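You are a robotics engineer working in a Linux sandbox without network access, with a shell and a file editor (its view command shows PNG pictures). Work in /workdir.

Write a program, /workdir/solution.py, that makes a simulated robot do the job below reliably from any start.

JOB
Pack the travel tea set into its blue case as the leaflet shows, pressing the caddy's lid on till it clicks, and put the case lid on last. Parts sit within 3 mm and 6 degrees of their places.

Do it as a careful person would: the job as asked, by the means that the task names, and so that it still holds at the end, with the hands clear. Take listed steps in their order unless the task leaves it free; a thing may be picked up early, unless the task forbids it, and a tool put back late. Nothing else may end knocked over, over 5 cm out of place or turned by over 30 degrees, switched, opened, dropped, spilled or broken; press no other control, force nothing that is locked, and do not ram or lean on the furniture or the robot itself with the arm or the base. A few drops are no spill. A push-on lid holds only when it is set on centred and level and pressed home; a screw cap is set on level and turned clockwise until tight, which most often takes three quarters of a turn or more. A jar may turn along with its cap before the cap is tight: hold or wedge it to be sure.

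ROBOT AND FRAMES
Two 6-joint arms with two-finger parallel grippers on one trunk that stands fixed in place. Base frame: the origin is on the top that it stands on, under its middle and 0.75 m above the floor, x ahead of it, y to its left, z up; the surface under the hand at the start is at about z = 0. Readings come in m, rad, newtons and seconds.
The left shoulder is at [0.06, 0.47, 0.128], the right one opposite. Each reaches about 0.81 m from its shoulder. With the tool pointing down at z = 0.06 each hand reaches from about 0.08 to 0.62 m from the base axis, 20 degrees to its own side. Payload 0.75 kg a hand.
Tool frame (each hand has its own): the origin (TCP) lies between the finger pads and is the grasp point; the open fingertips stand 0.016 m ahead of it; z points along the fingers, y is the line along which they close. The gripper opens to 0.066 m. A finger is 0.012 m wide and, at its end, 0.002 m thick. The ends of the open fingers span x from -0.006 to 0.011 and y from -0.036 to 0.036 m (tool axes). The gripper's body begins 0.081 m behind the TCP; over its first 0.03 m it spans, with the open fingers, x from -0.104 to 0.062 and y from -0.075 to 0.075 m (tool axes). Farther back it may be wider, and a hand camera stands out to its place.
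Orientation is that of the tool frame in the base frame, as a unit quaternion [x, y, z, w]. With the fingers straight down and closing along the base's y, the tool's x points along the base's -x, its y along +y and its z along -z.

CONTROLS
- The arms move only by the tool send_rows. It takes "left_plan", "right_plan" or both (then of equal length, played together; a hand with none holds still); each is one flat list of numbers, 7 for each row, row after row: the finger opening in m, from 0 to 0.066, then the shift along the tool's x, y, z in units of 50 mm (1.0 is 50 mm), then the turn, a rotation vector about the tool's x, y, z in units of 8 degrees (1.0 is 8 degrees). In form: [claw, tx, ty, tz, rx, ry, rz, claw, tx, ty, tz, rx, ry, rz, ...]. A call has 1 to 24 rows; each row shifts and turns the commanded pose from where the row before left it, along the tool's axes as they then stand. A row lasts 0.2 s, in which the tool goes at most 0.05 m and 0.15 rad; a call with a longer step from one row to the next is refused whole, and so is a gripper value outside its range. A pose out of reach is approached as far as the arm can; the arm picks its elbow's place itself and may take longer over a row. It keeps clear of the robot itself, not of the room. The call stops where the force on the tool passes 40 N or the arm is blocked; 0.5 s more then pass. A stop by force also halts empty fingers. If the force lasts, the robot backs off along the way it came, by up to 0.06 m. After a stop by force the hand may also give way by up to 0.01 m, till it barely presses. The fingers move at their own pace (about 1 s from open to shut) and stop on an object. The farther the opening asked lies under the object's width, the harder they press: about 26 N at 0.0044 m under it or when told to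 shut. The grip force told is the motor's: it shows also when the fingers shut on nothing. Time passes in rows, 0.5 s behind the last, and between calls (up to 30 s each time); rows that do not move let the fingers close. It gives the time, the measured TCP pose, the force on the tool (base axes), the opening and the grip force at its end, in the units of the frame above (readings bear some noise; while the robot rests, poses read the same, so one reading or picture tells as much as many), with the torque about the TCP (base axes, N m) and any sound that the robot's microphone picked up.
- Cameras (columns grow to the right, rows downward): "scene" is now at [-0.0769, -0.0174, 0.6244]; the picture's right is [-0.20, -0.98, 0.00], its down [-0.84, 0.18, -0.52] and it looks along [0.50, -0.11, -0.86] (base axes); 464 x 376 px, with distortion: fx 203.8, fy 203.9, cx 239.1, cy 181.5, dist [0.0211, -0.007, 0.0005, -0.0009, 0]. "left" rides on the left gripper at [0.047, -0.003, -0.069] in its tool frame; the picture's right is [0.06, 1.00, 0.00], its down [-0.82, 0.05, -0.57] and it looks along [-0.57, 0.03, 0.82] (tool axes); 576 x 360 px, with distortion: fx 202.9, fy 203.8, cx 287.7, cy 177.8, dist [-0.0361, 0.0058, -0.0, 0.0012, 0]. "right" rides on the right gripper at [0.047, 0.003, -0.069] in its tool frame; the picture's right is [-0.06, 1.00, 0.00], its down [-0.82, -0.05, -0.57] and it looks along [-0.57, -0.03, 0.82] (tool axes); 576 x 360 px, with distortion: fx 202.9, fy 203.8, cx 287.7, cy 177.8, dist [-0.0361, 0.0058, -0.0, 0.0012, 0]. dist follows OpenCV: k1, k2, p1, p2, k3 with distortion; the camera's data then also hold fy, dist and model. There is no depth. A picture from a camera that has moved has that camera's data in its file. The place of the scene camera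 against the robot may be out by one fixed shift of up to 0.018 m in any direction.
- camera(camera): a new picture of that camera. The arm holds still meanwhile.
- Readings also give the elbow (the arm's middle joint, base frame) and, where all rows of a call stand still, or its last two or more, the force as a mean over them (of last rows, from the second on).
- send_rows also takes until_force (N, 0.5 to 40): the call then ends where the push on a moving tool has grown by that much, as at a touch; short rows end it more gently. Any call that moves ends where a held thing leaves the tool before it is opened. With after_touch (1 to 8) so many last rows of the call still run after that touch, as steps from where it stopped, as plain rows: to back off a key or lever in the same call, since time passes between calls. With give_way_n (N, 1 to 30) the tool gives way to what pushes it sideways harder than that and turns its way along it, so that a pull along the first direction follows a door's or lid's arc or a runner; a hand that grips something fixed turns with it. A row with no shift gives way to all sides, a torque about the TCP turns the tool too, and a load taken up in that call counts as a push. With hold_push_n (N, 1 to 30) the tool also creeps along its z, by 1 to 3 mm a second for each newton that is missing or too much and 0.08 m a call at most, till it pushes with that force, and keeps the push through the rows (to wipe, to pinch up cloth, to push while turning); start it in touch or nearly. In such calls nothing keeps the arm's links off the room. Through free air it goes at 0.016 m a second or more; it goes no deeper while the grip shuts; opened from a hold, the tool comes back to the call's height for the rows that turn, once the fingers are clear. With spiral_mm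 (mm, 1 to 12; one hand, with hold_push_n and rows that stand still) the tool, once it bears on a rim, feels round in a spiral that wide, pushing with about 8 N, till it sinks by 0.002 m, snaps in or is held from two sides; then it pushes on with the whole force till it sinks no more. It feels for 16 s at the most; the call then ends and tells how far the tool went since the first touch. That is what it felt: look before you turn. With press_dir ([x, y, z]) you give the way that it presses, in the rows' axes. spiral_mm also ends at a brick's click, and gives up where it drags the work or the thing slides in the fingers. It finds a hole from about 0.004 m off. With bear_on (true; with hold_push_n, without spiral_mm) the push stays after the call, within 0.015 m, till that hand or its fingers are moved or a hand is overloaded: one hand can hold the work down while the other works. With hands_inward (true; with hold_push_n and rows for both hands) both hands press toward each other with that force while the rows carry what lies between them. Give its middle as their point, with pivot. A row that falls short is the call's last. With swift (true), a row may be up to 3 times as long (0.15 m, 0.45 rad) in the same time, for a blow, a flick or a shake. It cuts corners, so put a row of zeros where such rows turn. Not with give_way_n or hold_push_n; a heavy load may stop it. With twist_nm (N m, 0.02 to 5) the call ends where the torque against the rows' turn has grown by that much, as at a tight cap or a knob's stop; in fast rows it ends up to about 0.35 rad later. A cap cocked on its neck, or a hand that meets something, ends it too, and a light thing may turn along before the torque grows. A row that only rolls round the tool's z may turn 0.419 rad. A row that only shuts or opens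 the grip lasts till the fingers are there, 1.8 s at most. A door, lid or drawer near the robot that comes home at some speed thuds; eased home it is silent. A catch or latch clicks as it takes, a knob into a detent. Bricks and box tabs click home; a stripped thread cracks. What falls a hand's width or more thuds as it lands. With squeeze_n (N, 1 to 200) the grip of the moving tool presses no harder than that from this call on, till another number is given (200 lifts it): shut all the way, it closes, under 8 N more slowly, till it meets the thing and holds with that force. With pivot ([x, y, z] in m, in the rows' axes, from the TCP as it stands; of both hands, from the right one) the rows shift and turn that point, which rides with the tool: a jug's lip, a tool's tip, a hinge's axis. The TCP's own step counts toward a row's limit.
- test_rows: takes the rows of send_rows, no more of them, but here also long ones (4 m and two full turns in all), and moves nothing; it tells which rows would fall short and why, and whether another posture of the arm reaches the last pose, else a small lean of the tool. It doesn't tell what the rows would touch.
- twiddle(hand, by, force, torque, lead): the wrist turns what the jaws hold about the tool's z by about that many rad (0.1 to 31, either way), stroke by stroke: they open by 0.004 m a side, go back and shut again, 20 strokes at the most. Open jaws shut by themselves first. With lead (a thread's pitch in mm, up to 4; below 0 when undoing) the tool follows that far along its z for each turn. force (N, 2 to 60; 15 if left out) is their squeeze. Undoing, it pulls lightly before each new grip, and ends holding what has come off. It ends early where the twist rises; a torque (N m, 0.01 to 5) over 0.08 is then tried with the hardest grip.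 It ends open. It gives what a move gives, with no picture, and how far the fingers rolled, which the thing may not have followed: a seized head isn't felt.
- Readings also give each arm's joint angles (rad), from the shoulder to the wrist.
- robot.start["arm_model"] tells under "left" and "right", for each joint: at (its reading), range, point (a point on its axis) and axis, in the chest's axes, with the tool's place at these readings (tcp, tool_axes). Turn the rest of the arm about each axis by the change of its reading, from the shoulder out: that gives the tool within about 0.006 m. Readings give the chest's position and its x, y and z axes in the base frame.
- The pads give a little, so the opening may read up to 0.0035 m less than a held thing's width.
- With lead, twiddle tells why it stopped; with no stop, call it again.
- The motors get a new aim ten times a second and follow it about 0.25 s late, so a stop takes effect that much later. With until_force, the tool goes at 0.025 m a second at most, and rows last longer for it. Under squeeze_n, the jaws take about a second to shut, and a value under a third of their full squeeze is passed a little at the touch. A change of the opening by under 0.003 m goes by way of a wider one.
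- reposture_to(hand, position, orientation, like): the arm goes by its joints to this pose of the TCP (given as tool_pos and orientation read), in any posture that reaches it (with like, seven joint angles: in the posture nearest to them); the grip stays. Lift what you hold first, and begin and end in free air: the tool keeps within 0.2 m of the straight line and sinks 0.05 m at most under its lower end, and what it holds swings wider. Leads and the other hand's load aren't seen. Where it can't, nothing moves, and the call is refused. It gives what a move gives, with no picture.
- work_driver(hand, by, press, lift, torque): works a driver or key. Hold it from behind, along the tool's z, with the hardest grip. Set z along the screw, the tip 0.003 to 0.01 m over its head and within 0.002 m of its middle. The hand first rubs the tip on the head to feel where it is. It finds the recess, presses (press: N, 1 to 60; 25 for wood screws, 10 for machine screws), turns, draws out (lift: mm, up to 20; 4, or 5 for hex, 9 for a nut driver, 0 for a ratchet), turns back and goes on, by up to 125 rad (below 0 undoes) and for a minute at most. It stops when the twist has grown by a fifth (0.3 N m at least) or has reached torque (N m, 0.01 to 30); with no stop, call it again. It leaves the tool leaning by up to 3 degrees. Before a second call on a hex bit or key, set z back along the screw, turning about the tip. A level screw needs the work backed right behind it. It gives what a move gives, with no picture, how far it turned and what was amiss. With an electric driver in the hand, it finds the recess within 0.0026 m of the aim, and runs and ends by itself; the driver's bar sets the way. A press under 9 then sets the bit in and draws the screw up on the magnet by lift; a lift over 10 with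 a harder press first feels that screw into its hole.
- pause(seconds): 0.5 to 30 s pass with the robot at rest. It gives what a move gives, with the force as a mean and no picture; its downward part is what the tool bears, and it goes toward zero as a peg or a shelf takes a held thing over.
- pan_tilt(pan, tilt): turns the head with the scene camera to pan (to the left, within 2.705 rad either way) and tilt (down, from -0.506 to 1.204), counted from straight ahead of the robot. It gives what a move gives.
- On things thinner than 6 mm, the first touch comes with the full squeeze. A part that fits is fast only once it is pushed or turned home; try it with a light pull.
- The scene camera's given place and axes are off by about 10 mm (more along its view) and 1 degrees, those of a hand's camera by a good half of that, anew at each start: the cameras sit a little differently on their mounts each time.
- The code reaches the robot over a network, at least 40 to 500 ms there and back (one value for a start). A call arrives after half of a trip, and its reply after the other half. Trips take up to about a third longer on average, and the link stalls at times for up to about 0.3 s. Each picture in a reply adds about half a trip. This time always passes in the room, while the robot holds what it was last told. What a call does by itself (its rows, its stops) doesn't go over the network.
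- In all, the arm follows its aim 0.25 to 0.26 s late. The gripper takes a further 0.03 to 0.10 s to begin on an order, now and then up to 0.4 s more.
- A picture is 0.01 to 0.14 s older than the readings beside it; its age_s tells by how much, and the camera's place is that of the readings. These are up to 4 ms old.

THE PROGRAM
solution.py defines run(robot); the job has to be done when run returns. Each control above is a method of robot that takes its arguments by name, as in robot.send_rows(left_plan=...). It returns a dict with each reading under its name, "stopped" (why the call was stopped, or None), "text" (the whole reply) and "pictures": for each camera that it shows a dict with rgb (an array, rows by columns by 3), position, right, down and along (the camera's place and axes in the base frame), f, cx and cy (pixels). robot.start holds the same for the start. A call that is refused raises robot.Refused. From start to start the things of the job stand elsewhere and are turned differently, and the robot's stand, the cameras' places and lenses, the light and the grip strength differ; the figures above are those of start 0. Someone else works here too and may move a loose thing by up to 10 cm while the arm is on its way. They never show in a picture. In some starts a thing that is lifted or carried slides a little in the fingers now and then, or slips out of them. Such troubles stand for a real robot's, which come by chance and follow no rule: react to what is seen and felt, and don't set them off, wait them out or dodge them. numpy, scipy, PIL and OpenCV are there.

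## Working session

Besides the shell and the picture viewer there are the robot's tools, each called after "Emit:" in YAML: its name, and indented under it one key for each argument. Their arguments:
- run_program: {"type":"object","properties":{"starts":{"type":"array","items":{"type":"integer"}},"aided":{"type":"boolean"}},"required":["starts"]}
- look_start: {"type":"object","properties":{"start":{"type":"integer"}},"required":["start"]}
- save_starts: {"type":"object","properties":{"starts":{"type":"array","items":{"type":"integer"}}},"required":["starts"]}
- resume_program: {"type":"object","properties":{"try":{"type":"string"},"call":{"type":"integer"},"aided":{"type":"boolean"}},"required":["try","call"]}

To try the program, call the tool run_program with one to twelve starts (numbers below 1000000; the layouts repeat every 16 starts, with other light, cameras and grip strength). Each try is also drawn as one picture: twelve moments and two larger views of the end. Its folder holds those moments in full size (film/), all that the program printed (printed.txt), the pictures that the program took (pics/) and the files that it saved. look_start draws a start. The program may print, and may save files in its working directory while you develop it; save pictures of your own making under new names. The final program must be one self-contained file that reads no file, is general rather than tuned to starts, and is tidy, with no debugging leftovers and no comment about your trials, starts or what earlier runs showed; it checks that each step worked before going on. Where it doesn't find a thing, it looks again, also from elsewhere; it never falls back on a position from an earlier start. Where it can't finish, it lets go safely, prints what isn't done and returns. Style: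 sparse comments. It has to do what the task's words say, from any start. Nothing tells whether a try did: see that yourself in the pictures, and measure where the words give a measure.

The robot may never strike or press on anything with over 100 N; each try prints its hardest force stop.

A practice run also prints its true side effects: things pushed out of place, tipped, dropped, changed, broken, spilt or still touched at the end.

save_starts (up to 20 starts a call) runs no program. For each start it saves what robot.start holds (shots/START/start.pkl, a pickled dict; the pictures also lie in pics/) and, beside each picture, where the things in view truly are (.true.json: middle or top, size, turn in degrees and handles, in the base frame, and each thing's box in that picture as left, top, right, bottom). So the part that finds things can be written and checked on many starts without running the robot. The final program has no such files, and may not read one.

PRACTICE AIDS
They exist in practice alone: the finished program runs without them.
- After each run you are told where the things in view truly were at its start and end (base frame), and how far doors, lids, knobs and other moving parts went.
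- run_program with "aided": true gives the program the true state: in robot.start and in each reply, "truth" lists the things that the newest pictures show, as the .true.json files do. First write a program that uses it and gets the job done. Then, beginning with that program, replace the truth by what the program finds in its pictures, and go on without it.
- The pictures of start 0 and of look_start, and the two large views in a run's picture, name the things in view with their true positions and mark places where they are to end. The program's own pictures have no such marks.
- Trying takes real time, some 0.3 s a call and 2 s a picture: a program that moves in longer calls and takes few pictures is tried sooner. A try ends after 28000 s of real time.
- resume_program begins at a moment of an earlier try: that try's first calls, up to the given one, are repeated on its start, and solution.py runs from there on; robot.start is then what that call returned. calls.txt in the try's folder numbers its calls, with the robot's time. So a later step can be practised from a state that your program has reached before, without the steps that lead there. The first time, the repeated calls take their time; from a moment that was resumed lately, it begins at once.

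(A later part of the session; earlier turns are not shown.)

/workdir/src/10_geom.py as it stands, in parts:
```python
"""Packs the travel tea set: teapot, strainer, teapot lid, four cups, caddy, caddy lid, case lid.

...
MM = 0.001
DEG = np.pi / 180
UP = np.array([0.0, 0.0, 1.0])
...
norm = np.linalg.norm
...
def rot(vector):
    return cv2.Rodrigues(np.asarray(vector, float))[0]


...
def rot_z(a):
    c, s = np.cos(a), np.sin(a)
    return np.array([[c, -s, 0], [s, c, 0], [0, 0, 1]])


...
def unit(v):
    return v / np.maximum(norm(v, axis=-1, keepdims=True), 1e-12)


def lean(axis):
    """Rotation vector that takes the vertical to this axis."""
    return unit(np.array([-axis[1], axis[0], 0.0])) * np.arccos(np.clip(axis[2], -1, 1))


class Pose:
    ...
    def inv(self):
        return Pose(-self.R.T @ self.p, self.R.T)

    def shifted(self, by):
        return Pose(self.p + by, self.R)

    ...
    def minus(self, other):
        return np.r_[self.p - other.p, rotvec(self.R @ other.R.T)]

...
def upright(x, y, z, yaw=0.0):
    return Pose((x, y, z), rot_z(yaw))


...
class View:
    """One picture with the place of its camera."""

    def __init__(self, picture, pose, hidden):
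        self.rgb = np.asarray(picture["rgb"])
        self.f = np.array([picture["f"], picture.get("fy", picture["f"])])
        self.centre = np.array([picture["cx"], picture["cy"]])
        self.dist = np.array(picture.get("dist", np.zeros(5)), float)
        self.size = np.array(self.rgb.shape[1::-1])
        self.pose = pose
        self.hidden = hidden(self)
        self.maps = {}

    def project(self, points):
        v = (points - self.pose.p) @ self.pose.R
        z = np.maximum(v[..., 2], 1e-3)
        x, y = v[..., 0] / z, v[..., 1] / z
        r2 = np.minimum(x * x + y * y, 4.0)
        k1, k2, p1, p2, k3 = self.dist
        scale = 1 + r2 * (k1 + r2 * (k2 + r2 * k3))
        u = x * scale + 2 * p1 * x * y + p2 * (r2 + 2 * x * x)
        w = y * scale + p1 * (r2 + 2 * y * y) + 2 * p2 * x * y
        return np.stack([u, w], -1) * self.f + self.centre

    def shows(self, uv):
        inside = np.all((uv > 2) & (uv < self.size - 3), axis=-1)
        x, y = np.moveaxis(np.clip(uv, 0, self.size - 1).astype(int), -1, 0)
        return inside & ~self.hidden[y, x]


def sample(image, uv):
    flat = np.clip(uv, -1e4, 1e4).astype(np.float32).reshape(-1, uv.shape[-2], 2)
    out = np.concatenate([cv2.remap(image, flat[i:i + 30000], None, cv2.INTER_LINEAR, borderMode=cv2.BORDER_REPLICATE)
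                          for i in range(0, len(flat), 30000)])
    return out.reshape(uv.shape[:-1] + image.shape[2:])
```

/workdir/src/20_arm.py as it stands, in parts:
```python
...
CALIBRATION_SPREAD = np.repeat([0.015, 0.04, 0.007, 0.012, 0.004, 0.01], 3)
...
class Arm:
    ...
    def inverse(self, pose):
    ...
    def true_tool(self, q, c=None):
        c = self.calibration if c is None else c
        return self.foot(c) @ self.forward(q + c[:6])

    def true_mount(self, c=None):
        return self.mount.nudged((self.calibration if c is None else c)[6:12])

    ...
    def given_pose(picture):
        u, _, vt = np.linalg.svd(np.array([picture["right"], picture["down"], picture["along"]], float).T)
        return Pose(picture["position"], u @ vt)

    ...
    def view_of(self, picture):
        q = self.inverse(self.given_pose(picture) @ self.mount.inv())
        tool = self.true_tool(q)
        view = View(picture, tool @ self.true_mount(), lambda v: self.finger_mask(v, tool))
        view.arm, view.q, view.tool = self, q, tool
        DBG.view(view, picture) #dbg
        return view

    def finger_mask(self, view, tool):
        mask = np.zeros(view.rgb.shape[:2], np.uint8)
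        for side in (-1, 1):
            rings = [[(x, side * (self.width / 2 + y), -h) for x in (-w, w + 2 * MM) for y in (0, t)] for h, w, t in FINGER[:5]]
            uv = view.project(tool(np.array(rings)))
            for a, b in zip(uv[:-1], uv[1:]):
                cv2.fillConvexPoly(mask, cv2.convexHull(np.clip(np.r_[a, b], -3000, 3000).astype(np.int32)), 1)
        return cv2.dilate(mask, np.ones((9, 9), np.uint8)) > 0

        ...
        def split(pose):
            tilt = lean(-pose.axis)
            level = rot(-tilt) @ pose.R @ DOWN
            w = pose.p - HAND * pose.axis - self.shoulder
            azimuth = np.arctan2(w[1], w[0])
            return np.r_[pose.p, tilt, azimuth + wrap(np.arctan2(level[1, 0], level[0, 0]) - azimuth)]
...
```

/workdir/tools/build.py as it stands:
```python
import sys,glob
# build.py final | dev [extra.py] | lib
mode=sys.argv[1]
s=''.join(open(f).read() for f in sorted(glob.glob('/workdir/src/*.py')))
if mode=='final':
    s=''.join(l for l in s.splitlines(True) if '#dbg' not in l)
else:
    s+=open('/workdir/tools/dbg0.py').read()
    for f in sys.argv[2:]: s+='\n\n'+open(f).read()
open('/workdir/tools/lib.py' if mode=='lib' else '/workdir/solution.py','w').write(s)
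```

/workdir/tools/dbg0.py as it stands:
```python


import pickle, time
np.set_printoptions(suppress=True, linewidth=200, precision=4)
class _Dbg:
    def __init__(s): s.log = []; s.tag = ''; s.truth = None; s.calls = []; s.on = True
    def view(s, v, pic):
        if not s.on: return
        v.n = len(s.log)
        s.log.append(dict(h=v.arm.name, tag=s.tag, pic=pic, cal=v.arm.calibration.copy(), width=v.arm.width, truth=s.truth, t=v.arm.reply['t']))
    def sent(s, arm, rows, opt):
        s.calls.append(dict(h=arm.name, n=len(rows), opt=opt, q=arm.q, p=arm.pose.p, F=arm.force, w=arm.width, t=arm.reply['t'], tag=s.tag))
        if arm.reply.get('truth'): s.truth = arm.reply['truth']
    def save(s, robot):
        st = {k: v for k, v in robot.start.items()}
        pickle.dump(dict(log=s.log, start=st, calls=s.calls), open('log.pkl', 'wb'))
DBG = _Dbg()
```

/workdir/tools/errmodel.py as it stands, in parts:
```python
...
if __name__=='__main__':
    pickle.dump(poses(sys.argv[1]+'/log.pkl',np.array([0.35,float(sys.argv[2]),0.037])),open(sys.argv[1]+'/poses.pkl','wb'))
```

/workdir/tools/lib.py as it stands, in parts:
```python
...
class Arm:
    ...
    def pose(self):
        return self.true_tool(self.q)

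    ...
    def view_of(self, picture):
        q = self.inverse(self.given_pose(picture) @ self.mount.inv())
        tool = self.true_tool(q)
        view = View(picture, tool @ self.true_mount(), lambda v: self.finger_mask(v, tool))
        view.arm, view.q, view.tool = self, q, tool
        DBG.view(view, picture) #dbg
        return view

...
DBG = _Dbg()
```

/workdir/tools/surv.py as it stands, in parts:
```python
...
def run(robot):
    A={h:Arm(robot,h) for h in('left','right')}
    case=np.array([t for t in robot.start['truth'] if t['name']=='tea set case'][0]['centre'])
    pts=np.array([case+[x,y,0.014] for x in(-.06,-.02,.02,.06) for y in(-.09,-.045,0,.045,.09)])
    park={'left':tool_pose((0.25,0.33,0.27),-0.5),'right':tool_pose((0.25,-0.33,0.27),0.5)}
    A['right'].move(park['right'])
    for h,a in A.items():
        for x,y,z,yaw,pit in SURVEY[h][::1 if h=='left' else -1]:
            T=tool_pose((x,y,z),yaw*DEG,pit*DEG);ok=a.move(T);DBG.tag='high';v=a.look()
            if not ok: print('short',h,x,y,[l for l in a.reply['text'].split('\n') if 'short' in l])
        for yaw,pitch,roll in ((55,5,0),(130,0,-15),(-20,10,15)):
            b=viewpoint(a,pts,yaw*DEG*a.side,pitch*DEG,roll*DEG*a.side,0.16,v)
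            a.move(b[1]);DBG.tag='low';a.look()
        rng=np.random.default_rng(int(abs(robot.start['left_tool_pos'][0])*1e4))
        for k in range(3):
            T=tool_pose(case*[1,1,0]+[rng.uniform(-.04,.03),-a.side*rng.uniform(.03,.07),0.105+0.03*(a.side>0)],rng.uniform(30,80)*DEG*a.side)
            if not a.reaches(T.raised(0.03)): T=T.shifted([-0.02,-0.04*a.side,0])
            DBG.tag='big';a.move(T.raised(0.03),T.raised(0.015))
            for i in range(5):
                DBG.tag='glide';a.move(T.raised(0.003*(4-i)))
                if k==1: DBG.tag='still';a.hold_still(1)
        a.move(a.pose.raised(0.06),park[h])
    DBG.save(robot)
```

View /workdir/v/b.png

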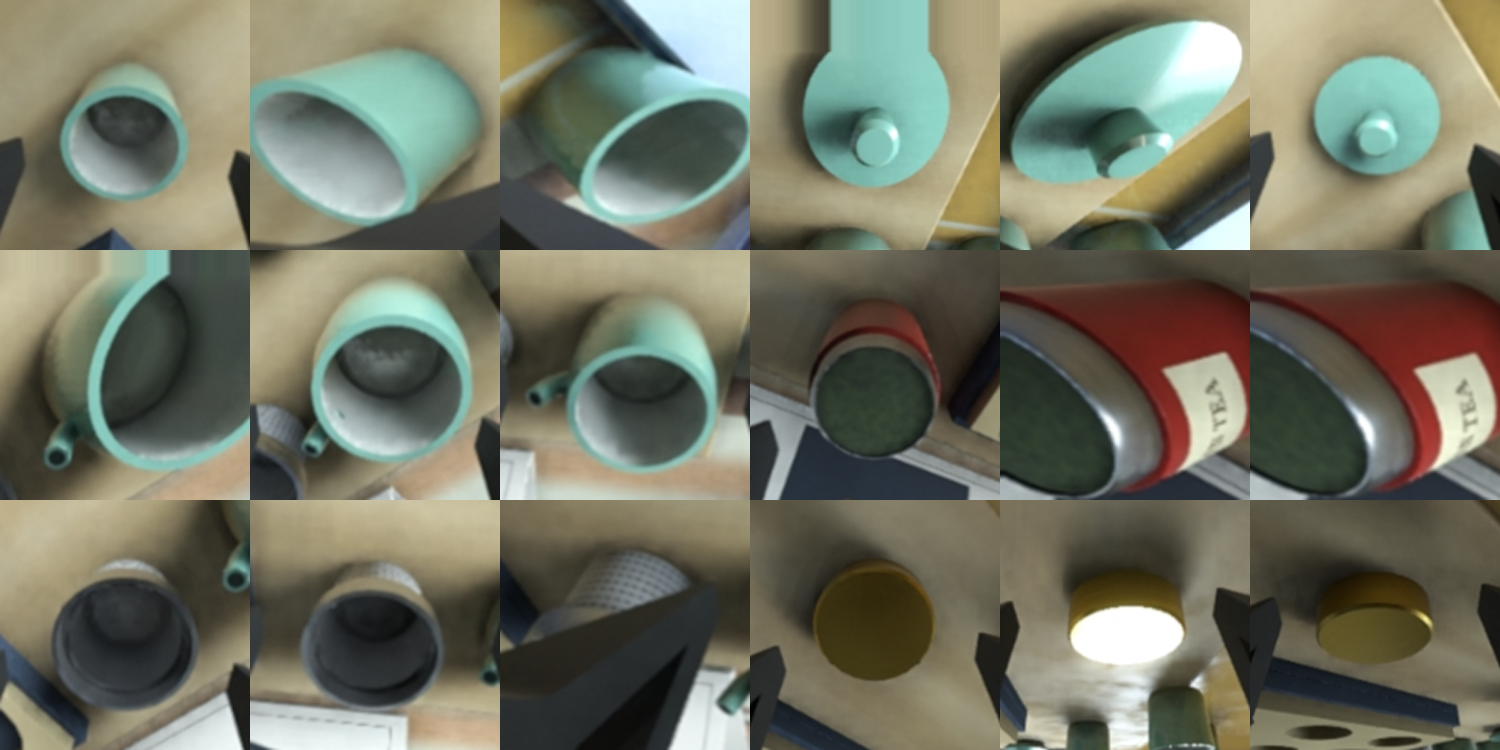

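```bash
cd /workdir && cat > src/30_shapes.py <<'E'


# ---------------------------------------------------------------- shapes

ANGLES = np.arange(40) * 2 * np.pi / 40
RING = np.stack([np.cos(ANGLES), np.sin(ANGLES), 0 * ANGLES], -1)
AROUND = np.cross(UP, RING)


def circle(r, z, x=0.0, y=0.0):
    return np.c_[RING * r + [x, y, z], AROUND]


def segment(a, b, spacing=4 * MM):
    a, b = np.asarray(a, float), np.asarray(b, float)
    count = max(int(round(norm(b - a) / spacing)), 1)
    return np.c_[a + (np.arange(count)[:, None] + 0.5) / count * (b - a), np.tile(unit(b - a), (count, 1))]


def rectangle(half, z, spacing=8 * MM):
    corners = [(sx * half[0], sy * half[1], z) for sx, sy in ((1, 1), (-1, 1), (-1, -1), (1, -1), (1, 1))]
    return np.vstack([segment(a, b, spacing) for a, b in zip(corners, corners[1:])])


def rod_edges(a, b, radius, eye):
    side = radius * unit(np.cross(b - a, eye - a))
    return np.vstack([segment(a + s, b + s, 3 * MM) for s in (side, -side)])


def rod_distance(points, a, b, radius):
    along = np.clip((points - a) @ (b - a) / norm(b - a) ** 2, 0, 1)
    return norm(points - a - along[..., None] * (b - a), axis=-1) - radius


def box_distance(points, half, bottom, top):
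    d = np.abs(points - [0, 0, (top + bottom) / 2]) - [half[0], half[1], (top - bottom) / 2]
    return norm(np.maximum(d, 0), axis=-1) + np.minimum(d.max(-1), 0)


class Round:
    """A turned part; its origin is the middle of its base. Measures are (radius, height) in mm."""
    turns_matter = False

    def __init__(self, name, section, rings, paint):
        self.name = name
        self.section = np.array(section, float) * MM
        self.radius, self.height = self.section.max(0)
        self.middle = UP * self.height / 2
        self.bound = np.hypot(self.radius, self.height / 2)
        self.rings = np.vstack([circle(r * MM, z * MM) for r, z in rings])
        self.paint = [(colour, np.vstack([circle(r * MM, z * MM)[::3, :3] for r, z in at])) for colour, at in paint]
        self.hull = np.vstack([circle(r, z)[::2, :3] for r, z in self.section if r > 0])
        r, z = np.meshgrid(np.arange(0, 70, 0.25), np.arange(-40, 110, 0.25), indexing="ij")
        body = np.zeros(r.shape, np.uint8)
        cv2.fillPoly(body, [np.round((np.array(section)[:, ::-1] + [40, 0]) * 4).astype(np.int32)], 1)
        self.table = (cv2.distanceTransform(1 - body, cv2.DIST_L2, 5) - cv2.distanceTransform(body, cv2.DIST_L2, 5)) * MM / 4

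    def edges(self, eye):
        out = [self.rings]
        for (r0, z0), (r1, z1) in zip(self.section, self.section[1:]):
            if z1 - z0 > 4 * MM:
                cosine = (r0 + (r1 - r0) / (z1 - z0) * (eye[2] - z0)) / max(np.hypot(*eye[:2]), 1e-6)
                for sign in (-1, 1) if abs(cosine) < 0.95 else ():
                    way = rot_z(np.arctan2(eye[1], eye[0]) + sign * np.arccos(cosine))[:, 0]
                    out.append(segment(r0 * way + z0 * UP, r1 * way + z1 * UP))
        return np.vstack(out)

    def distance(self, points):
        i = np.hypot(points[..., 0], points[..., 1]) * 4000
        j = points[..., 2] * 4000 + 160
        ic, jc = np.minimum(i, 279), np.clip(j, 0, 599)
        return self.table[(ic + 0.5).astype(int), (jc + 0.5).astype(int)] + np.hypot(i - ic, j - jc) / 4000


class Teapot(Round):
    """The spout points along x."""
    turns_matter = True
    SPOUT = np.array([28.0, 0, 34]) * MM, np.array([38.5, 0, 54]) * MM, 3.5 * MM

    def __init__(self, *args):
        super().__init__(*args)
        self.bound += 12 * MM
        self.hull = np.vstack([self.hull, self.SPOUT[1] + 3.5 * MM * RING[::5]])

    def edges(self, eye):
        root, tip, radius = self.SPOUT
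        mouth = circle(radius, 0)[::3].reshape(-1, 2, 3) @ rot(lean(unit(tip - root))).T + [tip, 0 * tip]
        return np.vstack([super().edges(eye), rod_edges(root, tip, radius, eye), mouth.reshape(-1, 6)])

    def distance(self, points):
        return np.minimum(super().distance(points), rod_distance(points, *self.SPOUT))


class Case:
    """The origin is the middle of the insert's top; y runs along the case."""
    name, turns_matter = "case", True
    POCKETS = np.array([[31.1, 66.5, 29.4], [35.1, -70.1, 23.35], [36.1, -4.8, 21.9],
                        [-37.15, 66.5, 21.9], [-37.15, -2.8, 21.9], [-37.15, -70.1, 21.9]]) * MM
    INSERT, BASE = np.array([69.65, 103.87]) * MM, np.array([74, 108]) * MM
    FLOOR, LEDGE, BOTTOM = -19.6 * MM, -10 * MM, -28 * MM
    middle, bound = np.zeros(3), 0.135

    def __init__(self):
        rims = [circle(r, z, x, y) for x, y, r in self.POCKETS for z in (0, self.FLOOR)]
        self.lines = np.vstack(rims + [rectangle(self.INSERT, 0), rectangle(self.BASE, self.BOTTOM)])
        self.hull = np.vstack([rectangle(self.BASE, self.BOTTOM), rectangle(self.INSERT, 0)])[:, :3]
        grid = np.array([(x, y, 0) for x in np.linspace(-0.063, 0.063, 9) for y in np.linspace(-0.097, 0.097, 13)])
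        self.paint = [("dark", np.vstack([circle(r / 2, self.FLOOR, x, y)[::4, :3] for x, y, r in self.POCKETS])),
                      ("beige", grid[self.distance(grid - [0, 0, 5 * MM]) < -4 * MM])]

    def edges(self, eye):
        return self.lines

    def distance(self, points):
        d = np.minimum(box_distance(points, self.INSERT, self.BOTTOM, 0), box_distance(points, self.BASE, self.BOTTOM, self.LEDGE))
        for x, y, r in self.POCKETS:
            d = np.maximum(d, np.minimum(r - np.hypot(points[..., 0] - x, points[..., 1] - y), points[..., 2] - self.FLOOR))
        return d


class CaseLid:
    """The origin is the middle of its open underside; the handle runs along y."""
    name, turns_matter = "case lid", True
    HALF, TOP, BAR_HEIGHT, BAR_HALF, BAR_RADIUS = Case.BASE, 93 * MM, 111 * MM, 40 * MM, 8 * MM
    middle, bound, height = UP * 0.055, 0.145, 0.119

    def __init__(self):
        posts = [segment((x, y, 0), (x, y, self.TOP), 8 * MM) for x in (-self.HALF[0], self.HALF[0]) for y in (-self.HALF[1], self.HALF[1])]
        self.lines = np.vstack([rectangle(self.HALF, 0), rectangle(self.HALF, self.TOP)] + posts)
        self.bar = np.array([0, -self.BAR_HALF, self.BAR_HEIGHT]), np.array([0, self.BAR_HALF, self.BAR_HEIGHT]), self.BAR_RADIUS
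        self.hull = self.lines[:, :3]
        self.paint = [("blue", np.vstack([rectangle(self.HALF * s, z, 0.03)[:, :3] for s, z in ((0.85, self.TOP), (0.55, self.TOP), (1, 0.045))])),
                      ("tan", segment(*self.bar[:2])[:, :3] + self.BAR_RADIUS * UP)]

    def edges(self, eye):
        return np.vstack([self.lines, rod_edges(*self.bar, eye)])

    def distance(self, points):
        return np.minimum(box_distance(points, self.HALF, 0, self.TOP), rod_distance(points, *self.bar))


CUP = Round("cup", [(0, 0), (18, 0), (19.7, 3), (22.5, 40), (19.3, 40), (16.5, 4), (0, 4)],
            [(22.5, 40), (19.3, 40), (19.5, 2)], [("mint", [(20.9, 40), (22, 33)])])
TEAPOT = Teapot("teapot", [(0, 0), (26, 0), (28.5, 5), (28.5, 40), (26, 56), (22.5, 56), (22.5, 4), (0, 4)],
                [(26, 56), (22.5, 56), (28.3, 4)], [("mint", [(24.3, 56), (27.2, 48)])])
STRAINER = Round("strainer", [(0, 0), (21, 0), (21, 35), (25.5, 35), (25.5, 47), (23, 47), (23, 37), (19.5, 37), (19.5, 2), (0, 2)],
                 [(25.5, 47), (23, 47), (25.5, 35), (21, 0)], [("steel", [(24.3, 47), (21, 37), (19.5, 25), (10, 2)])])
TEAPOT_LID = Round("teapot lid", [(0, 0), (21.5, 0), (21.5, 7), (26, 7), (26, 9), (7.5, 13), (7.5, 25), (5.5, 27), (0, 27)],
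                   [(26, 9), (7.5, 25), (5.5, 27)], [("mint", [(22, 10), (14, 11.7), (3, 27)])])
CADDY = Round("caddy", [(0, 0), (22.5, 0), (22.5, 50), (21, 50), (21, 62), (0, 62)],
              [(22.5, 0), (22.5, 50), (21, 62)], [("red", [(22.5, 8), (22.5, 25), (22.5, 45)]), ("tea", [(8, 62), (15, 62)])])
CADDY_LID = Round("caddy lid", [(0, 0), (23, 0), (23, 13.7), (21.7, 15), (0, 15)],
                  [(23, 0), (22.6, 14.2)], [("gold", [(8, 15), (17, 15), (23, 8)])])
CASE, CASE_LID = Case(), CaseLid()


class Thing:
    def __init__(self, shape, pose, score=0.0):
        self.shape, self.pose, self.score = shape, pose, score

    def at(self, pose):
        return Thing(self.shape, pose, self.score)

    @property
    def middle(self):
        return self.pose(self.shape.middle)

    def distance(self, points):
        return self.shape.distance((points - self.pose.p) @ self.pose.R)
E
cat > src/40_vision.py <<'E'


# ---------------------------------------------------------------- vision

SIGHT_STEPS = np.r_[np.arange(1.5, 30, 1.5), np.arange(30, 200, 2.5)] * MM


def in_sight(points, view, things):
    """Which points the picture shows, with the fingers and these things in the way."""
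    seen = view.shows(view.project(points))
    rays = unit(view.pose.p - points)
    for thing in things:
        offset = thing.middle - points
        along = (offset * rays).sum(1)
        bound = thing.shape.bound
        near = np.flatnonzero(seen & (along > -bound) & ((offset ** 2).sum(1) - along ** 2 < bound ** 2))
        if len(near):
            steps = np.maximum(along[near] - bound, 0)[:, None] + SIGHT_STEPS[SIGHT_STEPS < 2 * bound]
            seen[near] = thing.distance(points[near, None] + steps[..., None] * rays[near, None]).min(1) > -0.7 * MM
    return seen


def outline(thing, view, others):
    """The thing's visible edge points, their pixels and the edges' normals in the picture."""
    edges = thing.shape.edges(thing.pose.inv()(view.pose.p))
    points, tangents = thing.pose(edges[:, :3]), edges[:, 3:] @ thing.pose.R.T
    seen = in_sight(points, view, [thing, *others])
    points, tangents = points[seen], tangents[seen]
    uv = view.project(points)
    along = unit(view.project(points + 1e-4 * tangents) - uv)
    return points, uv, np.stack([-along[:, 1], along[:, 0]], -1)


def edge_offsets(view, uv, normals, reach):
    """How far along each normal the nearest clear edge lies, and how clear it is (0 to 1)."""
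    s = np.arange(-reach - 1.5, reach + 1.6, 0.5)
    profile = sample(view.tone, uv[:, None] + normals[:, None] * s[:, None])
    slope, s = norm(profile[:, 2:] - profile[:, :-2], axis=2), s[1:-1]
    clarity = slope ** 2 / (slope ** 2 + view.grain ** 2)
    peaks = (slope[:, 1:-1] >= slope[:, 2:]) & (slope[:, 1:-1] >= slope[:, :-2])
    merit = peaks * (clarity * slope ** 0.3 * np.exp(-(s / reach) ** 2))[:, 1:-1]
    i, k = np.arange(len(uv)), merit.argmax(1) + 1
    a, b, c = slope[i, k - 1], slope[i, k], slope[i, k + 1]
    offsets = s[k] + np.clip(0.25 * (a - c) / np.minimum(a - 2 * b + c, -1e-9), -0.25, 0.25)
    return offsets, clarity[i, k] * peaks[i, k - 1]


def fit(thing, views, others=(), spread=(0.02, 0.02, 0.02, 0.4, 0.4, 0.4), reaches=(6, 4, 3, 2, 1.5, 1.5), play=0.6):
    """Draws the shape onto the edges in the views. Each view may be off by about play pixels."""
    start, middle = thing.pose, thing.middle
    prior = np.diag(np.r_[1 / np.array(spread, float) ** 2, np.full(2 * len(views), 1 / play ** 2)])
    x = np.zeros(len(prior))
    for reach in reaches:
        J, offsets, weights = [], [], []
        for k, view in enumerate(views):
            points, uv, normals = outline(thing, view, others)
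            if len(points):
                gain = np.stack([((view.project(points + 1e-5 * e) - uv) * normals).sum(1) / 1e-5 for e in np.eye(3)], -1)
                offset, clarity = edge_offsets(view, uv + x[6 + 2 * k:8 + 2 * k], normals, reach)
                rows = np.zeros((len(points), len(x)))
                rows[:, :3], rows[:, 3:6], rows[:, 6 + 2 * k:8 + 2 * k] = gain, np.cross(points - thing.middle, gain), normals
                J.append(rows), offsets.append(offset), weights.append(clarity)
        if not J:
            return Thing(thing.shape, start)
        J, offsets, weights = np.vstack(J), np.concatenate(offsets), np.concatenate(weights)
        step = np.zeros(len(x))
        for _ in range(4):
            misfit = offsets - J @ step
            robust = weights / (1 + (misfit / (0.25 * reach + 0.1)) ** 2) / (0.5 + 0.25 * reach) ** 2
            information = J.T * robust @ J
            step = np.linalg.solve(information + prior, J.T * robust @ offsets - prior @ x)
        x += step
        R = rot(x[3:6]) @ start.R
        thing = thing.at(Pose(middle + x[:3] - R @ thing.shape.middle, R))
    thing.support = weights @ np.exp(-((offsets - J @ step) / 0.6) ** 2)
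    thing.score = thing.support / (len(weights) + 10)
    thing.covariance = np.linalg.inv(information + prior)[:6, :6]
    return thing
E
python3 - <<'E'
import re
p='/workdir/src/10_geom.py';s=open(p).read()
s=s.replace("""        self.maps = {}
""","""        self.tone = cv2.GaussianBlur(np.sqrt(self.rgb.astype(np.float32) + 8), (0, 0), 0.6)
        self.grain = 0.1 + 2.5 * np.median(norm(np.diff(self.tone, axis=1), axis=2)[~self.hidden[:, 1:]])
        self.maps = {}
""")
open(p,'w').write(s)
E
cat > tools/off.py <<'E'
# offline helpers
import sys,pickle,glob,os,time,subprocess
sys.path.insert(0,'/workdir/tools')
subprocess.run(['python3','/workdir/tools/build.py','lib'])
from lib import *
import lib
DBG.on=False
class RB: pass
NAMES={'green tea cup':CUP,'green travel teapot':TEAPOT,'steel tea strainer':STRAINER,'green teapot lid':TEAPOT_LID,'red tea caddy':CADDY,'gold caddy lid':CADDY_LID,'blue case lid':CASE_LID,'tea set case':CASE}
def load(run):
    d=pickle.load(open(run+'/log.pkl','rb'));rb=RB();rb.start=d['start']
    A={h:Arm(rb,h) for h in('left','right')}
    return d,A
def mkview(A,e,cal=True):
    a=A[e['h']];a.width=e['width']
    if cal: a.calibration=e['cal']
    v=a.view_of(e['pic']);v.tag=e['tag'];return v
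def draw(view,things,others=(),scale=3,crop=None,col=(255,0,255)):
    im=cv2.resize(view.rgb,None,fx=scale,fy=scale,interpolation=cv2.INTER_CUBIC)
    allp=[]
    for t in things:
        P,uv,n=outline(t,view,[o for o in list(things)+list(others) if o is not t]);allp.append(uv)
        for u in uv: cv2.circle(im,tuple(np.round(((u+.5)*scale-.5)*4).astype(int)),3,col,-1,cv2.LINE_AA,2)
    if crop:
        uv=np.vstack(allp)
        if len(uv)==0: return np.zeros((crop,crop,3),np.uint8)
        c=(uv.min(0)+uv.max(0))/2*scale;s=int(np.ptp(uv,axis=0).max()*scale*1.3)+20
        im=cv2.resize(cv2.getRectSubPix(im,(s,s),tuple(map(float,c))),(crop,crop),interpolation=cv2.INTER_AREA)
    return im
def sheet(ims,cols,out='v/a.png',labels=None):
    ims=[np.ascontiguousarray(i) for i in ims]
    if labels:
        for i,l in zip(ims,labels): cv2.putText(i,l,(2,12),0,0.42,(255,255,0),1,cv2.LINE_AA)
    while len(ims)%cols: ims.append(ims[0]*0)
    cv2.imwrite('/workdir/'+out,np.vstack([np.hstack(ims[i:i+cols]) for i in range(0,len(ims),cols)])[...,::-1])
SURV=[r for r in sorted(glob.glob('/workdir/runs/00[89]_*')) if os.path.exists(r+'/log.pkl')]
E
cat > /tmp/t1.py <<'E'
import sys;sys.path.insert(0,'/workdir/tools')
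from off import *
def spot_case(view,centre,radius,yaws):
    lum=cv2.GaussianBlur(np.log(view.rgb[...,:2].mean(2).astype(np.float32)+8),(0,0),1.5)
    g=np.arange(-radius,radius+1e-6,0.005);off=np.stack(np.meshgrid(g,g,[0]),-1).reshape(-1,3)
    best=(-9,)
    for yaw in yaws:
        T=upright(*centre,yaw);P=[]
        for x,y,r in Case.POCKETS: P.append(np.vstack([circle(r*.3,-0.01,x,y)[::10,:3],circle(r+0.006,0,x,y)[::5,:3]]))
        uv=view.project(T(np.array(P))[None]+off[:,None,None]);ok=view.shows(uv);L=sample(lum,uv)
        d=np.where(ok[...,:4].all(-1)&(ok[...,4:].sum(-1)>5),np.clip(np.sort(L[...,4:],-1)[...,2]-L[...,:4].mean(-1),-.7,.9),0.2).sum(1)
        k=d.argmax()
        if d[k]>best[0]: best=(d[k],T.shifted(off[k]))
    return best
for r in SURV:
    d,A=load(r);tc=[t for t in d['start']['truth'] if t['name']=='tea set case'][0]['centre']
    out=[]
    for e in d['log']:
        v=mkview(A,e);t0=time.time()
        s,T=spot_case(v,(0.35,-0.04,0.037),0.12,np.radians(np.arange(-12,13,4)))
        t=fit(Thing(CASE,T),[v],spread=(.02,.02,.02,.07,.07,.1),reaches=(10,8,6,4,3,2,1.5,1.5),play=0.01)
        out.append('%.1f/%.2f/%d'%(s,t.score,getattr(t,'support',0)))
    print(r[-8:],' '.join(out),'%.2f %.2f'%(v.grain,time.time()-t0))
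E
python3 /tmp/t1.py
```

```text
_start17 4.0/0.78/267 4.0/0.74/203 1.5/0.28/43 2.0/0.20/45 5.4/0.81/358 4.7/0.82/339 5.4/0.83/375 2.4/0.50/110 5.4/0.84/390 5.4/0.79/386 5.4/0.86/404 4.7/0.82/350 5.4/0.78/318 5.4/0.22/94 0.29 0.23
_start34 4.0/0.83/236 3.2/0.86/221 1.4/0.34/45 2.3/0.84/124 5.4/0.83/375 5.4/0.78/323 5.4/0.79/357 3.3/0.66/158 5.4/0.55/260 4.7/0.56/257 5.4/0.63/293 5.4/0.68/309 5.4/0.69/296 5.4/0.74/337 0.28 0.22
_start51 4.0/0.81/258 3.9/0.76/225 1.4/0.34/54 1.9/0.82/107 5.4/0.84/379 5.4/0.81/347 5.4/0.84/384 2.2/0.21/41 5.4/0.57/267 5.4/0.58/277 5.4/0.62/294 5.4/0.71/319 4.7/0.71/296 5.4/0.75/344 0.28 0.23
_start70 3.3/0.81/232 2.6/0.76/119 1.8/0.26/33 3.2/0.83/212 4.7/0.82/356 5.4/0.77/330 5.4/0.81/373 1.7/0.19/35 5.4/0.73/348 5.4/0.75/365 5.4/0.80/362 4.7/0.80/356 5.0/0.75/332 5.4/0.84/380 0.25 0.22
start105 3.3/0.72/202 4.0/0.66/192 1.7/0.24/40 1.9/0.70/75 5.4/0.73/338 5.4/0.73/312 5.4/0.77/355 3.3/0.23/61 5.4/0.77/360 5.4/0.76/369 5.4/0.82/385 5.4/0.81/354 4.7/0.79/330 5.4/0.82/358 0.29 0.22
start139 4.7/0.84/318 4.0/0.80/284 1.5/0.18/18 2.0/0.13/29 5.4/0.83/368 4.9/0.79/320 5.4/0.81/371 1.6/0.17/25 5.4/0.71/325 4.7/0.75/329 5.4/0.75/339 4.7/0.77/346 5.4/0.75/323 5.4/0.83/382 0.24 0.23
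start156 4.7/0.81/292 4.0/0.77/227 1.4/0.27/50 1.9/0.79/95 5.4/0.83/371 4.9/0.79/328 5.4/0.83/382 3.3/0.62/143 5.4/0.49/228 4.7/0.50/215 5.4/0.57/259 5.4/0.64/292 5.4/0.64/274 5.4/0.70/318 0.26 0.22
start173 3.3/0.79/173 2.8/0.79/189 1.3/0.19/38 2.1/0.15/37 5.4/0.80/355 4.8/0.76/318 5.4/0.79/355 1.9/0.21/36 5.4/0.51/239 5.4/0.56/268 5.4/0.62/293 5.4/0.68/298 4.7/0.66/277 5.4/0.73/326 0.27 0.23
start190 2.6/0.78/229 4.0/0.71/237 1.5/0.24/47 1.8/0.20/30 5.4/0.79/351 4.7/0.79/335 5.4/0.80/361 3.3/0.17/38 5.4/0.83/387 5.4/0.80/363 5.4/0.84/398 5.4/0.78/339 4.7/0.76/322 5.4/0.79/348 0.30 0.22
start207 4.0/0.74/222 4.0/0.73/198 1.8/0.27/46 2.0/0.18/67 5.4/0.79/349 5.0/0.78/320 5.4/0.80/361 3.2/0.43/94 5.4/0.66/308 5.4/0.67/316 5.4/0.72/340 5.4/0.76/338 4.9/0.75/311 5.4/0.81/364 0.28 0.23
_start36 4.6/0.68/230 4.0/0.56/187 1.5/0.23/34 2.1/0.15/30 4.7/0.65/287 4.7/0.69/288 5.4/0.66/296 3.1/0.83/184 5.4/0.82/383 5.3/0.78/375 5.4/0.86/408 5.4/0.77/351 5.4/0.77/327 5.4/0.81/372 0.28 0.22
_start88 4.0/0.78/281 4.7/0.71/281 1.9/0.38/51 2.6/0.68/103 5.4/0.79/350 4.7/0.80/339 5.4/0.80/358 3.1/0.79/177 5.4/0.80/368 4.7/0.78/318 4.7/0.81/313 5.4/0.83/372 5.4/0.79/342 5.4/0.84/382 0.27 0.24
```

```bash
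cd /workdir && cat >> /tmp/t1.py <<'E'
E
python3 - <<'E'
src=open('/tmp/t1.py').read().split('for r in SURV')[0]
exec(src)
ims=[]
for r,k in (('008_start34',8),('009_start156',9),('008_start17',13),('009_start36',1),('009_start173',10),('009_start173',13)):
    d,A=load('runs/'+r);v=mkview(A,d['log'][k])
    s,T=spot_case(v,(0.35,-0.04,0.037),0.12,np.radians(np.arange(-12,13,4)))
    t=fit(Thing(CASE,T),[v],spread=(.02,.02,.02,.07,.07,.1),reaches=(10,8,6,4,3,2,1.5,1.5),play=0.01)
    ims.append(draw(v,[t],crop=450))
sheet(ims,3)
E
```

```text
(no output)
```

View /workdir/v/a.png

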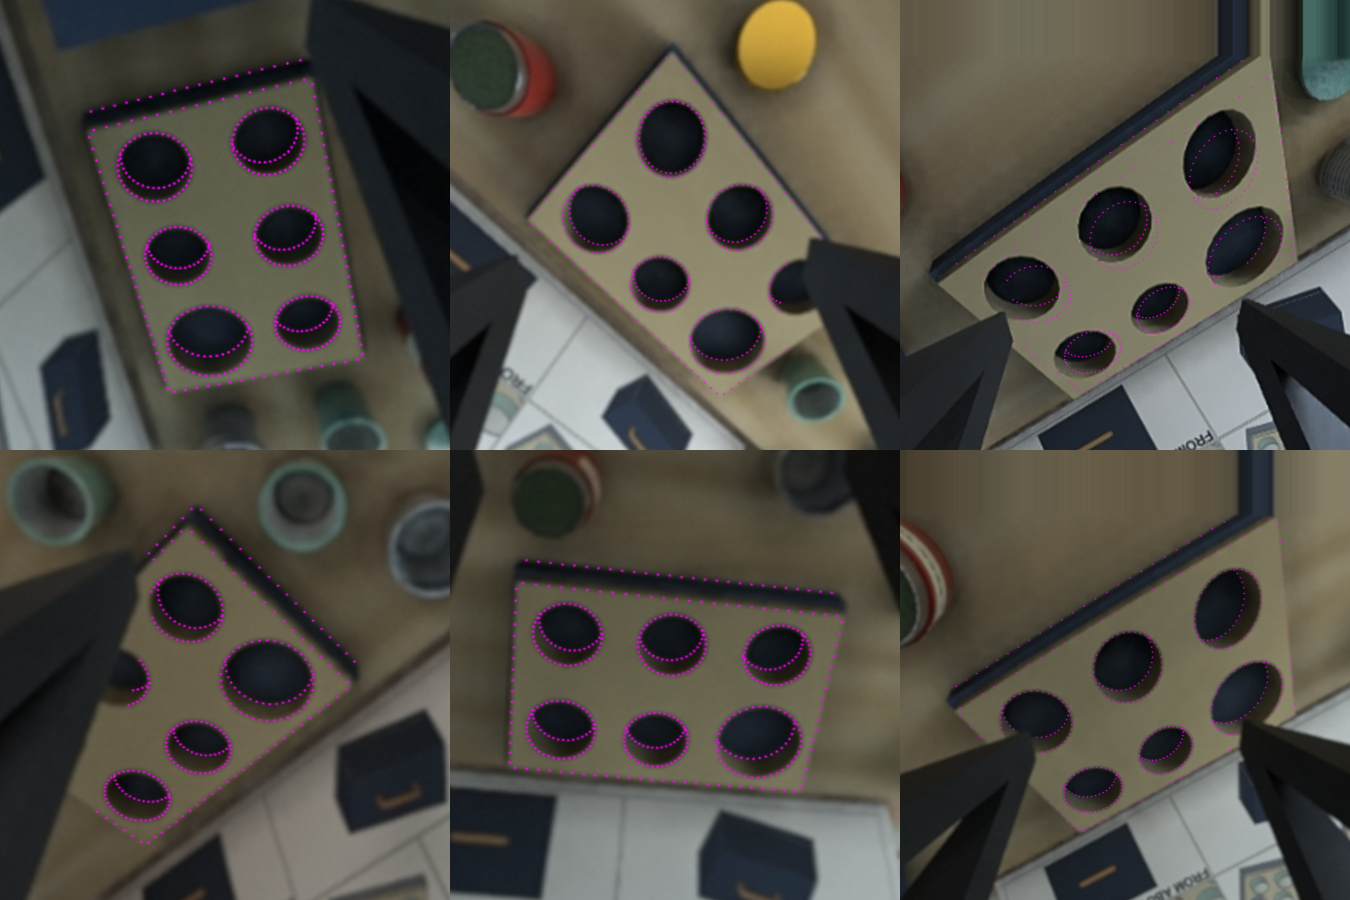

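```bash
cd /workdir && cat > src/50_calib.py <<'E'


# ---------------------------------------------------------------- calibration

CASE_TOP = 0.037


def grid(radius, step):
    g = np.arange(-int(radius / step), int(radius / step) + 1) * step
    offsets = np.stack(np.meshgrid(g, g, [0.0]), -1).reshape(-1, 3)
    return offsets[norm(offsets, axis=1) <= radius + 1e-9]


def spot_case(view, centre, radius, yaws):
    """Coarse search for the six dark pockets."""
    light = cv2.GaussianBlur(np.log(view.rgb[..., :2].mean(2).astype(np.float32) + 8), (0, 0), 1.5)
    probes = np.array([np.vstack([circle(0.3 * r, -0.01, x, y)[::10, :3], circle(r + 6 * MM, 0, x, y)[::5, :3]])
                       for x, y, r in Case.POCKETS])
    offsets, best = grid(radius, 6 * MM), (-np.inf, None)
    for yaw in yaws:
        pose = upright(centre[0], centre[1], CASE_TOP, yaw)
        uv = view.project(pose(probes) + offsets[:, None, None])
        seen, values = view.shows(uv), sample(light, uv)
        contrast = np.clip(np.sort(values[..., 4:], -1)[..., 2] - values[..., :4].mean(-1), -0.7, 0.9)
        scores = np.where(seen[..., :4].all(-1) & (seen[..., 4:].sum(-1) > 5), contrast, 0.2).sum(1)
        if scores.max() > best[0]:
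            best = scores.max(), pose.shifted(offsets[scores.argmax()])
    return best[1]


def sight_case(view, guess):
    case = fit(Thing(CASE, guess), [view], spread=(0.02, 0.02, 0.02, 0.07, 0.07, 0.1), reaches=(10, 8, 6, 4, 3, 2, 1.5, 1.5), play=0.01)
    return case if case.score > 0.42 and case.support > 90 else None


def calibrate(sightings):
    """Fits the arms' hidden errors, and the case's place, to (view, case as seen in it) pairs."""
    arms = list({view.arm: None for view, _ in sightings})
    measured = []
    for view, case in sightings:
        lever = np.eye(6)
        lever[:3, 3:] = np.cross(np.eye(3), case.pose.p - view.pose.p).T
        noise = case.covariance + lever * np.repeat([0.35 * MM, 0.0016], 3) ** 2 @ lever.T
        measured.append((view, case.pose, np.linalg.inv(np.linalg.cholesky(noise))))

    def residuals(x):
        case = upright(x[0], x[1], CASE_TOP, x[2])
        fitted = dict(zip(arms, x[3:].reshape(-1, 18) * CALIBRATION_SPREAD))
        out = [x[3:]]
        for view, seen, whiten in measured:
            c = fitted[view.arm]
            camera = view.arm.true_tool(view.q, c) @ view.arm.true_mount(c)
            out.append(whiten @ (view.pose @ camera.inv() @ case).minus(seen))
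        return np.concatenate(out)

    first = sightings[0][1].pose
    x = np.r_[first.p[:2], first.yaw, np.concatenate([arm.calibration / CALIBRATION_SPREAD for arm in arms])]
    x = least_squares(residuals, x, x_scale="jac", max_nfev=10).x
    x = least_squares(residuals, x, x_scale="jac", loss="cauchy", f_scale=3, max_nfev=20).x
    DBG.res = residuals(x)[len(x) - 3:].reshape(-1, 6) #dbg
    for arm, c in zip(arms, x[3:].reshape(-1, 18)):
        arm.calibration = c * CALIBRATION_SPREAD
    return upright(x[0], x[1], CASE_TOP, x[2])
E
python3 - <<'E'
p='/workdir/src/10_geom.py';s=open(p).read()
s=s.replace('''    """One picture with the place of its camera."""

    def __init__(self, picture, pose, hidden):
''','''    """One picture of a hand camera, with the joint readings that it was taken at."""

    def __init__(self, picture, arm, q):
''').replace('''        self.pose = pose
        self.hidden = hidden(self)
''','''        self.arm, self.q = arm, q
        self.place()
        self.hidden = arm.finger_mask(self)
''').replace('''    def project(self, points):''','''    def place(self):
        self.tool = self.arm.true_tool(self.q)
        self.pose = self.tool @ self.arm.true_mount()

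    def project(self, points):''')
open(p,'w').write(s)
p='/workdir/src/20_arm.py';s=open(p).read()
s=s.replace('''        q = self.inverse(self.given_pose(picture) @ self.mount.inv())
        tool = self.true_tool(q)
        view = View(picture, tool @ self.true_mount(), lambda v: self.finger_mask(v, tool))
        view.arm, view.q, view.tool = self, q, tool
''','''        view = View(picture, self, self.inverse(self.given_pose(picture) @ self.mount.inv()))
''').replace("def finger_mask(self, view, tool):","def finger_mask(self, view):").replace("view.project(tool(np.array(rings)))","view.project(view.tool(np.array(rings)))")
open(p,'w').write(s)
E
cat > /tmp/t2.py <<'E'
import sys;sys.path.insert(0,'/workdir/tools')
from off import *
np.set_printoptions(precision=1,suppress=True,linewidth=220)
CAL={}
for r in SURV:
    d,A=load(r);tc=[t for t in d['start']['truth'] if t['name']=='tea set case'][0]['centre']
    V=[mkview(A,e) for e in d['log']];t0=time.time()
    S=[(v,sight_case(v,spot_case(v,(0.35,-0.04),0.12,np.radians(np.arange(-12,13,4))))) for v in V];S=[s for s in S if s[1]]
    case=calibrate(S);n0=len(S)
    V=[mkview(A,e,False) for e in d['log']]
    S=[(v,sight_case(v,case)) for v in V];S=[s for s in S if s[1]]
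    case=calibrate(S)
    print(r[-8:],n0,len(S),'case',(case.p[:2]-tc[:2])*1000,round(case.yaw/DEG,2),'res',np.sqrt((DBG.res**2).mean(0)),abs(DBG.res).max().round(1),'%.1fs'%(time.time()-t0))
    for a in A.values(): print('    ',a.calibration[:6]*1000,a.calibration[6:9]*1000,a.calibration[9:12]*1000,a.calibration[12:15]*1000,a.calibration[15:]*1000)
    CAL[r]=({h:a.calibration for h,a in A.items()},case.p,case.yaw)
pickle.dump(CAL,open('/workdir/tools/survcal.pkl','wb'))
E
python3 /tmp/t2.py
```

```text
_start17 11 12 case [1.7 0.6] -0.2 res [0.3 0.3 0.4 0.3 0.4 0.2] 1.0 3.7s
     [-4.5  1.8 -6.9 23.8 -7.8 25. ] [-2.3  3.1  5.2] [  4.5 -13.7  -2.6] [-0.9  4.   1.4] [-4.4  6.3  2. ]
     [-18.2   0.2  -0.7  77.4   3.5  36.8] [ 5.8 -2.3  7.2] [-2.7 -0.7  3.4] [ 0.9 -4.   1.7] [ 0.5 -1.1 -7.4]
_start34 13 13 case [-0.4 -0.7] -0.1 res [0.4 0.5 0.8 0.4 0.6 0.3] 2.1 3.9s
     [  6.5  -2.6  -1.6 -28.5   0.   32.5] [ 4.7 -0.7  1.8] [ 3.1 -1.5 -2.7] [0.2 0.1 1.9] [ 1.4  4.4 -2.8]
     [  8.7   7.8   1.5 -44.    2.3  27.8] [ 4.2  3.3 -4.2] [-0.2 -4.   2. ] [-0.2 -0.1  4.1] [-4.1 -5.5  3.8]
_start51 12 13 case [1.6 1.2] 0.16 res [0.4 0.6 0.7 0.5 0.4 0.1] 1.9 3.9s
     [  0.3   2.9  -3.2 -14.1   1.2   5.8] [ 5.2 -2.6 -7.1] [ 1.9 -3.  -0.2] [-0.6  1.1  2.1] [ 0.9 -0.7 -0.1]
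     [ -7.8   1.9  -5.2  40.6  -2.5 -42.3] [ 1.4  1.7 -7.2] [ -5.9 -11.9  -3.6] [ 0.6 -1.1  3.8] [-6.2 -3.6 -3.4]
_start70 12 13 case [-5.4 -3.5] -0.34 res [0.4 0.6 0.5 0.3 0.4 0.2] 1.2 3.8s
     [-6.7  0.2 -3.8 41.6 17.2 75.4] [ 4.9  2.5 -6.2] [ 3.1 -2.7 -5.4] [0.4 1.7 2.3] [-6.2  4.8  2.9]
     [ -1.   -3.    2.5 -10.4  35.  -52.7] [ 8.2  5.6 -1.1] [ 3.8  5.9 -4.7] [-0.4 -1.7  2.3] [-1.8  3.2 -0.5]
start105 12 12 case [4.1 3.3] 0.62 res [0.4 0.3 0.5 0.4 0.5 0.4] 1.2 3.8s
     [ -8.3   3.2  -0.2  -2.1  16.3 -32.3] [ 1.   1.6 -4.5] [-6.8  5.3  2.5] [1. 1. 1.] [-4.6  1.8  3.6]
     [  5.2   2.3  -8.6   9.7 -36.3  32. ] [ 6.3 -1.6  3.3] [-6.6  1.1  3. ] [-1.  -1.   2.7] [-1.6  3.7  2.3]
start139 11 12 case [-2.2  1.1] -0.18 res [0.3 0.7 0.6 0.2 0.4 0.2] 2.0 3.7s
     [  6.1   7.9  -2.  -27.1   4.3  15.9] [ 0.3  0.1 -4.8] [ 7.   3.5 -1.4] [-1.2  1.5  2.2] [ 1.6 -3.9 -2.7]
     [-10.9  -0.9  -4.7  43.2  29.9 -38.5] [ 5.4  2.5 -4.2] [ 3.3  6.8 -3.5] [ 1.2 -1.5  3.9] [ 1.2  6.8 -4.7]
start156 13 12 case [-2.8 -4.2] -0.19 res [0.5 0.5 0.7 0.6 0.5 0.3] 1.6 3.7s
     [-5.2  9.4 -5.6 34.1 19.4 -1.2] [ 0.2  6.  -2.9] [11.2  0.3 -0.7] [1.  1.8 2.7] [-1.4 -1.3  2.3]
     [  8.1   3.7  -0.7 -51.3  22.6  24.1] [-1.8 -2.3  2.1] [-9.1 -5.1  2.4] [-1.  -1.8  4.8] [-2.8  0.2  3.5]
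start173 12 11 case [2.2 2.8] 0.25 res [0.4 0.6 0.7 0.3 0.4 0.3] 1.6 3.6s
     [  1.1  12.8  -2.  -26.9   1.1  -6.3] [-5.2  6.9  6.3] [-2.2 -0.5 -0.3] [-0.7  0.6  1.8] [  3.8 -11.5  -0.5]
     [ -8.9  -3.4  -0.3  51.4 -11.5 -18.3] [ 1.   0.6 -2.7] [-3.7  5.4 -1.7] [ 0.7 -0.6  4.7] [-3.1  1.4 -3.9]
start190 12 12 case [5.5 0.1] 0.31 res [0.2 0.3 0.6 0.4 0.4 0.4] 1.1 3.7s
     [ -3.    4.3  -9.2  -4.4   5.5 -80.8] [-1.8 -0.2 -0.5] [-1.5 -1.4  5.2] [1.  0.2 1.6] [-5.4  4.5  1.3]
     [ 11.1   7.6  -1.4 -33.7 -46.2  -7.7] [-5.4  0.5  5.5] [ 3.8 -3.6 -0.8] [-1.  -0.2  1.8] [-3.8 -5.9  4.7]
start207 10 13 case [2.9 0.6] -0.06 res [0.3 0.7 0.7 0.5 0.3 0.2] 1.6 3.6s
     [  2.7   9.8  -5.9 -12.2 -15.6  11.8] [ 1.1 -1.6  2.9] [ 1.2  0.8 -0.8] [-1.   1.8  2.8] [-1.1 -3.2 -1.2]
     [-10.6   3.1  -1.8  42.7  -5.   13.8] [ 1.4  0.6 -1. ] [-1.  -0.7  1.2] [ 1.  -1.8  3.5] [ 1.4 -1.1 -4.6]
_start36 12 12 case [ 4.4 -3.4] -0.34 res [0.3 0.5 0.6 0.4 0.4 0.3] 1.1 3.6s
     [ -1.7   4.5 -10.2  13.1 -17.5 -19.5] [ 4.3 -0.8  0.1] [-9.  -0.5  1.8] [0.1 0.5 1.9] [-0.9  5.6  0.7]
     [  0.3   5.1  -6.9 -21.8  -0.5   1.9] [ 3.1  0.9 -9. ] [-4.4 -3.1  0.1] [-0.1 -0.5  1.7] [-4.9 -1.6  0.1]
_start88 11 13 case [ 5.3 -2. ] -0.21 res [0.3 0.5 0.6 0.5 0.5 0.5] 1.4 3.9s
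     [  6.6  12.4  -4.9 -20.2 -29.5 -59.9] [ 5.5 -0.6 -8.7] [0.3 2.9 4.4] [-0.1  0.6  2. ] [-1.7 -5.2 -2.9]
     [  5.2   7.2  -7.7 -40.7  -7.8  20.3] [ 6.7 -0.5 -4.1] [  0.6 -14.4   1.9] [ 0.1 -0.6  2. ] [-3.6 -2.8  2.3]
```

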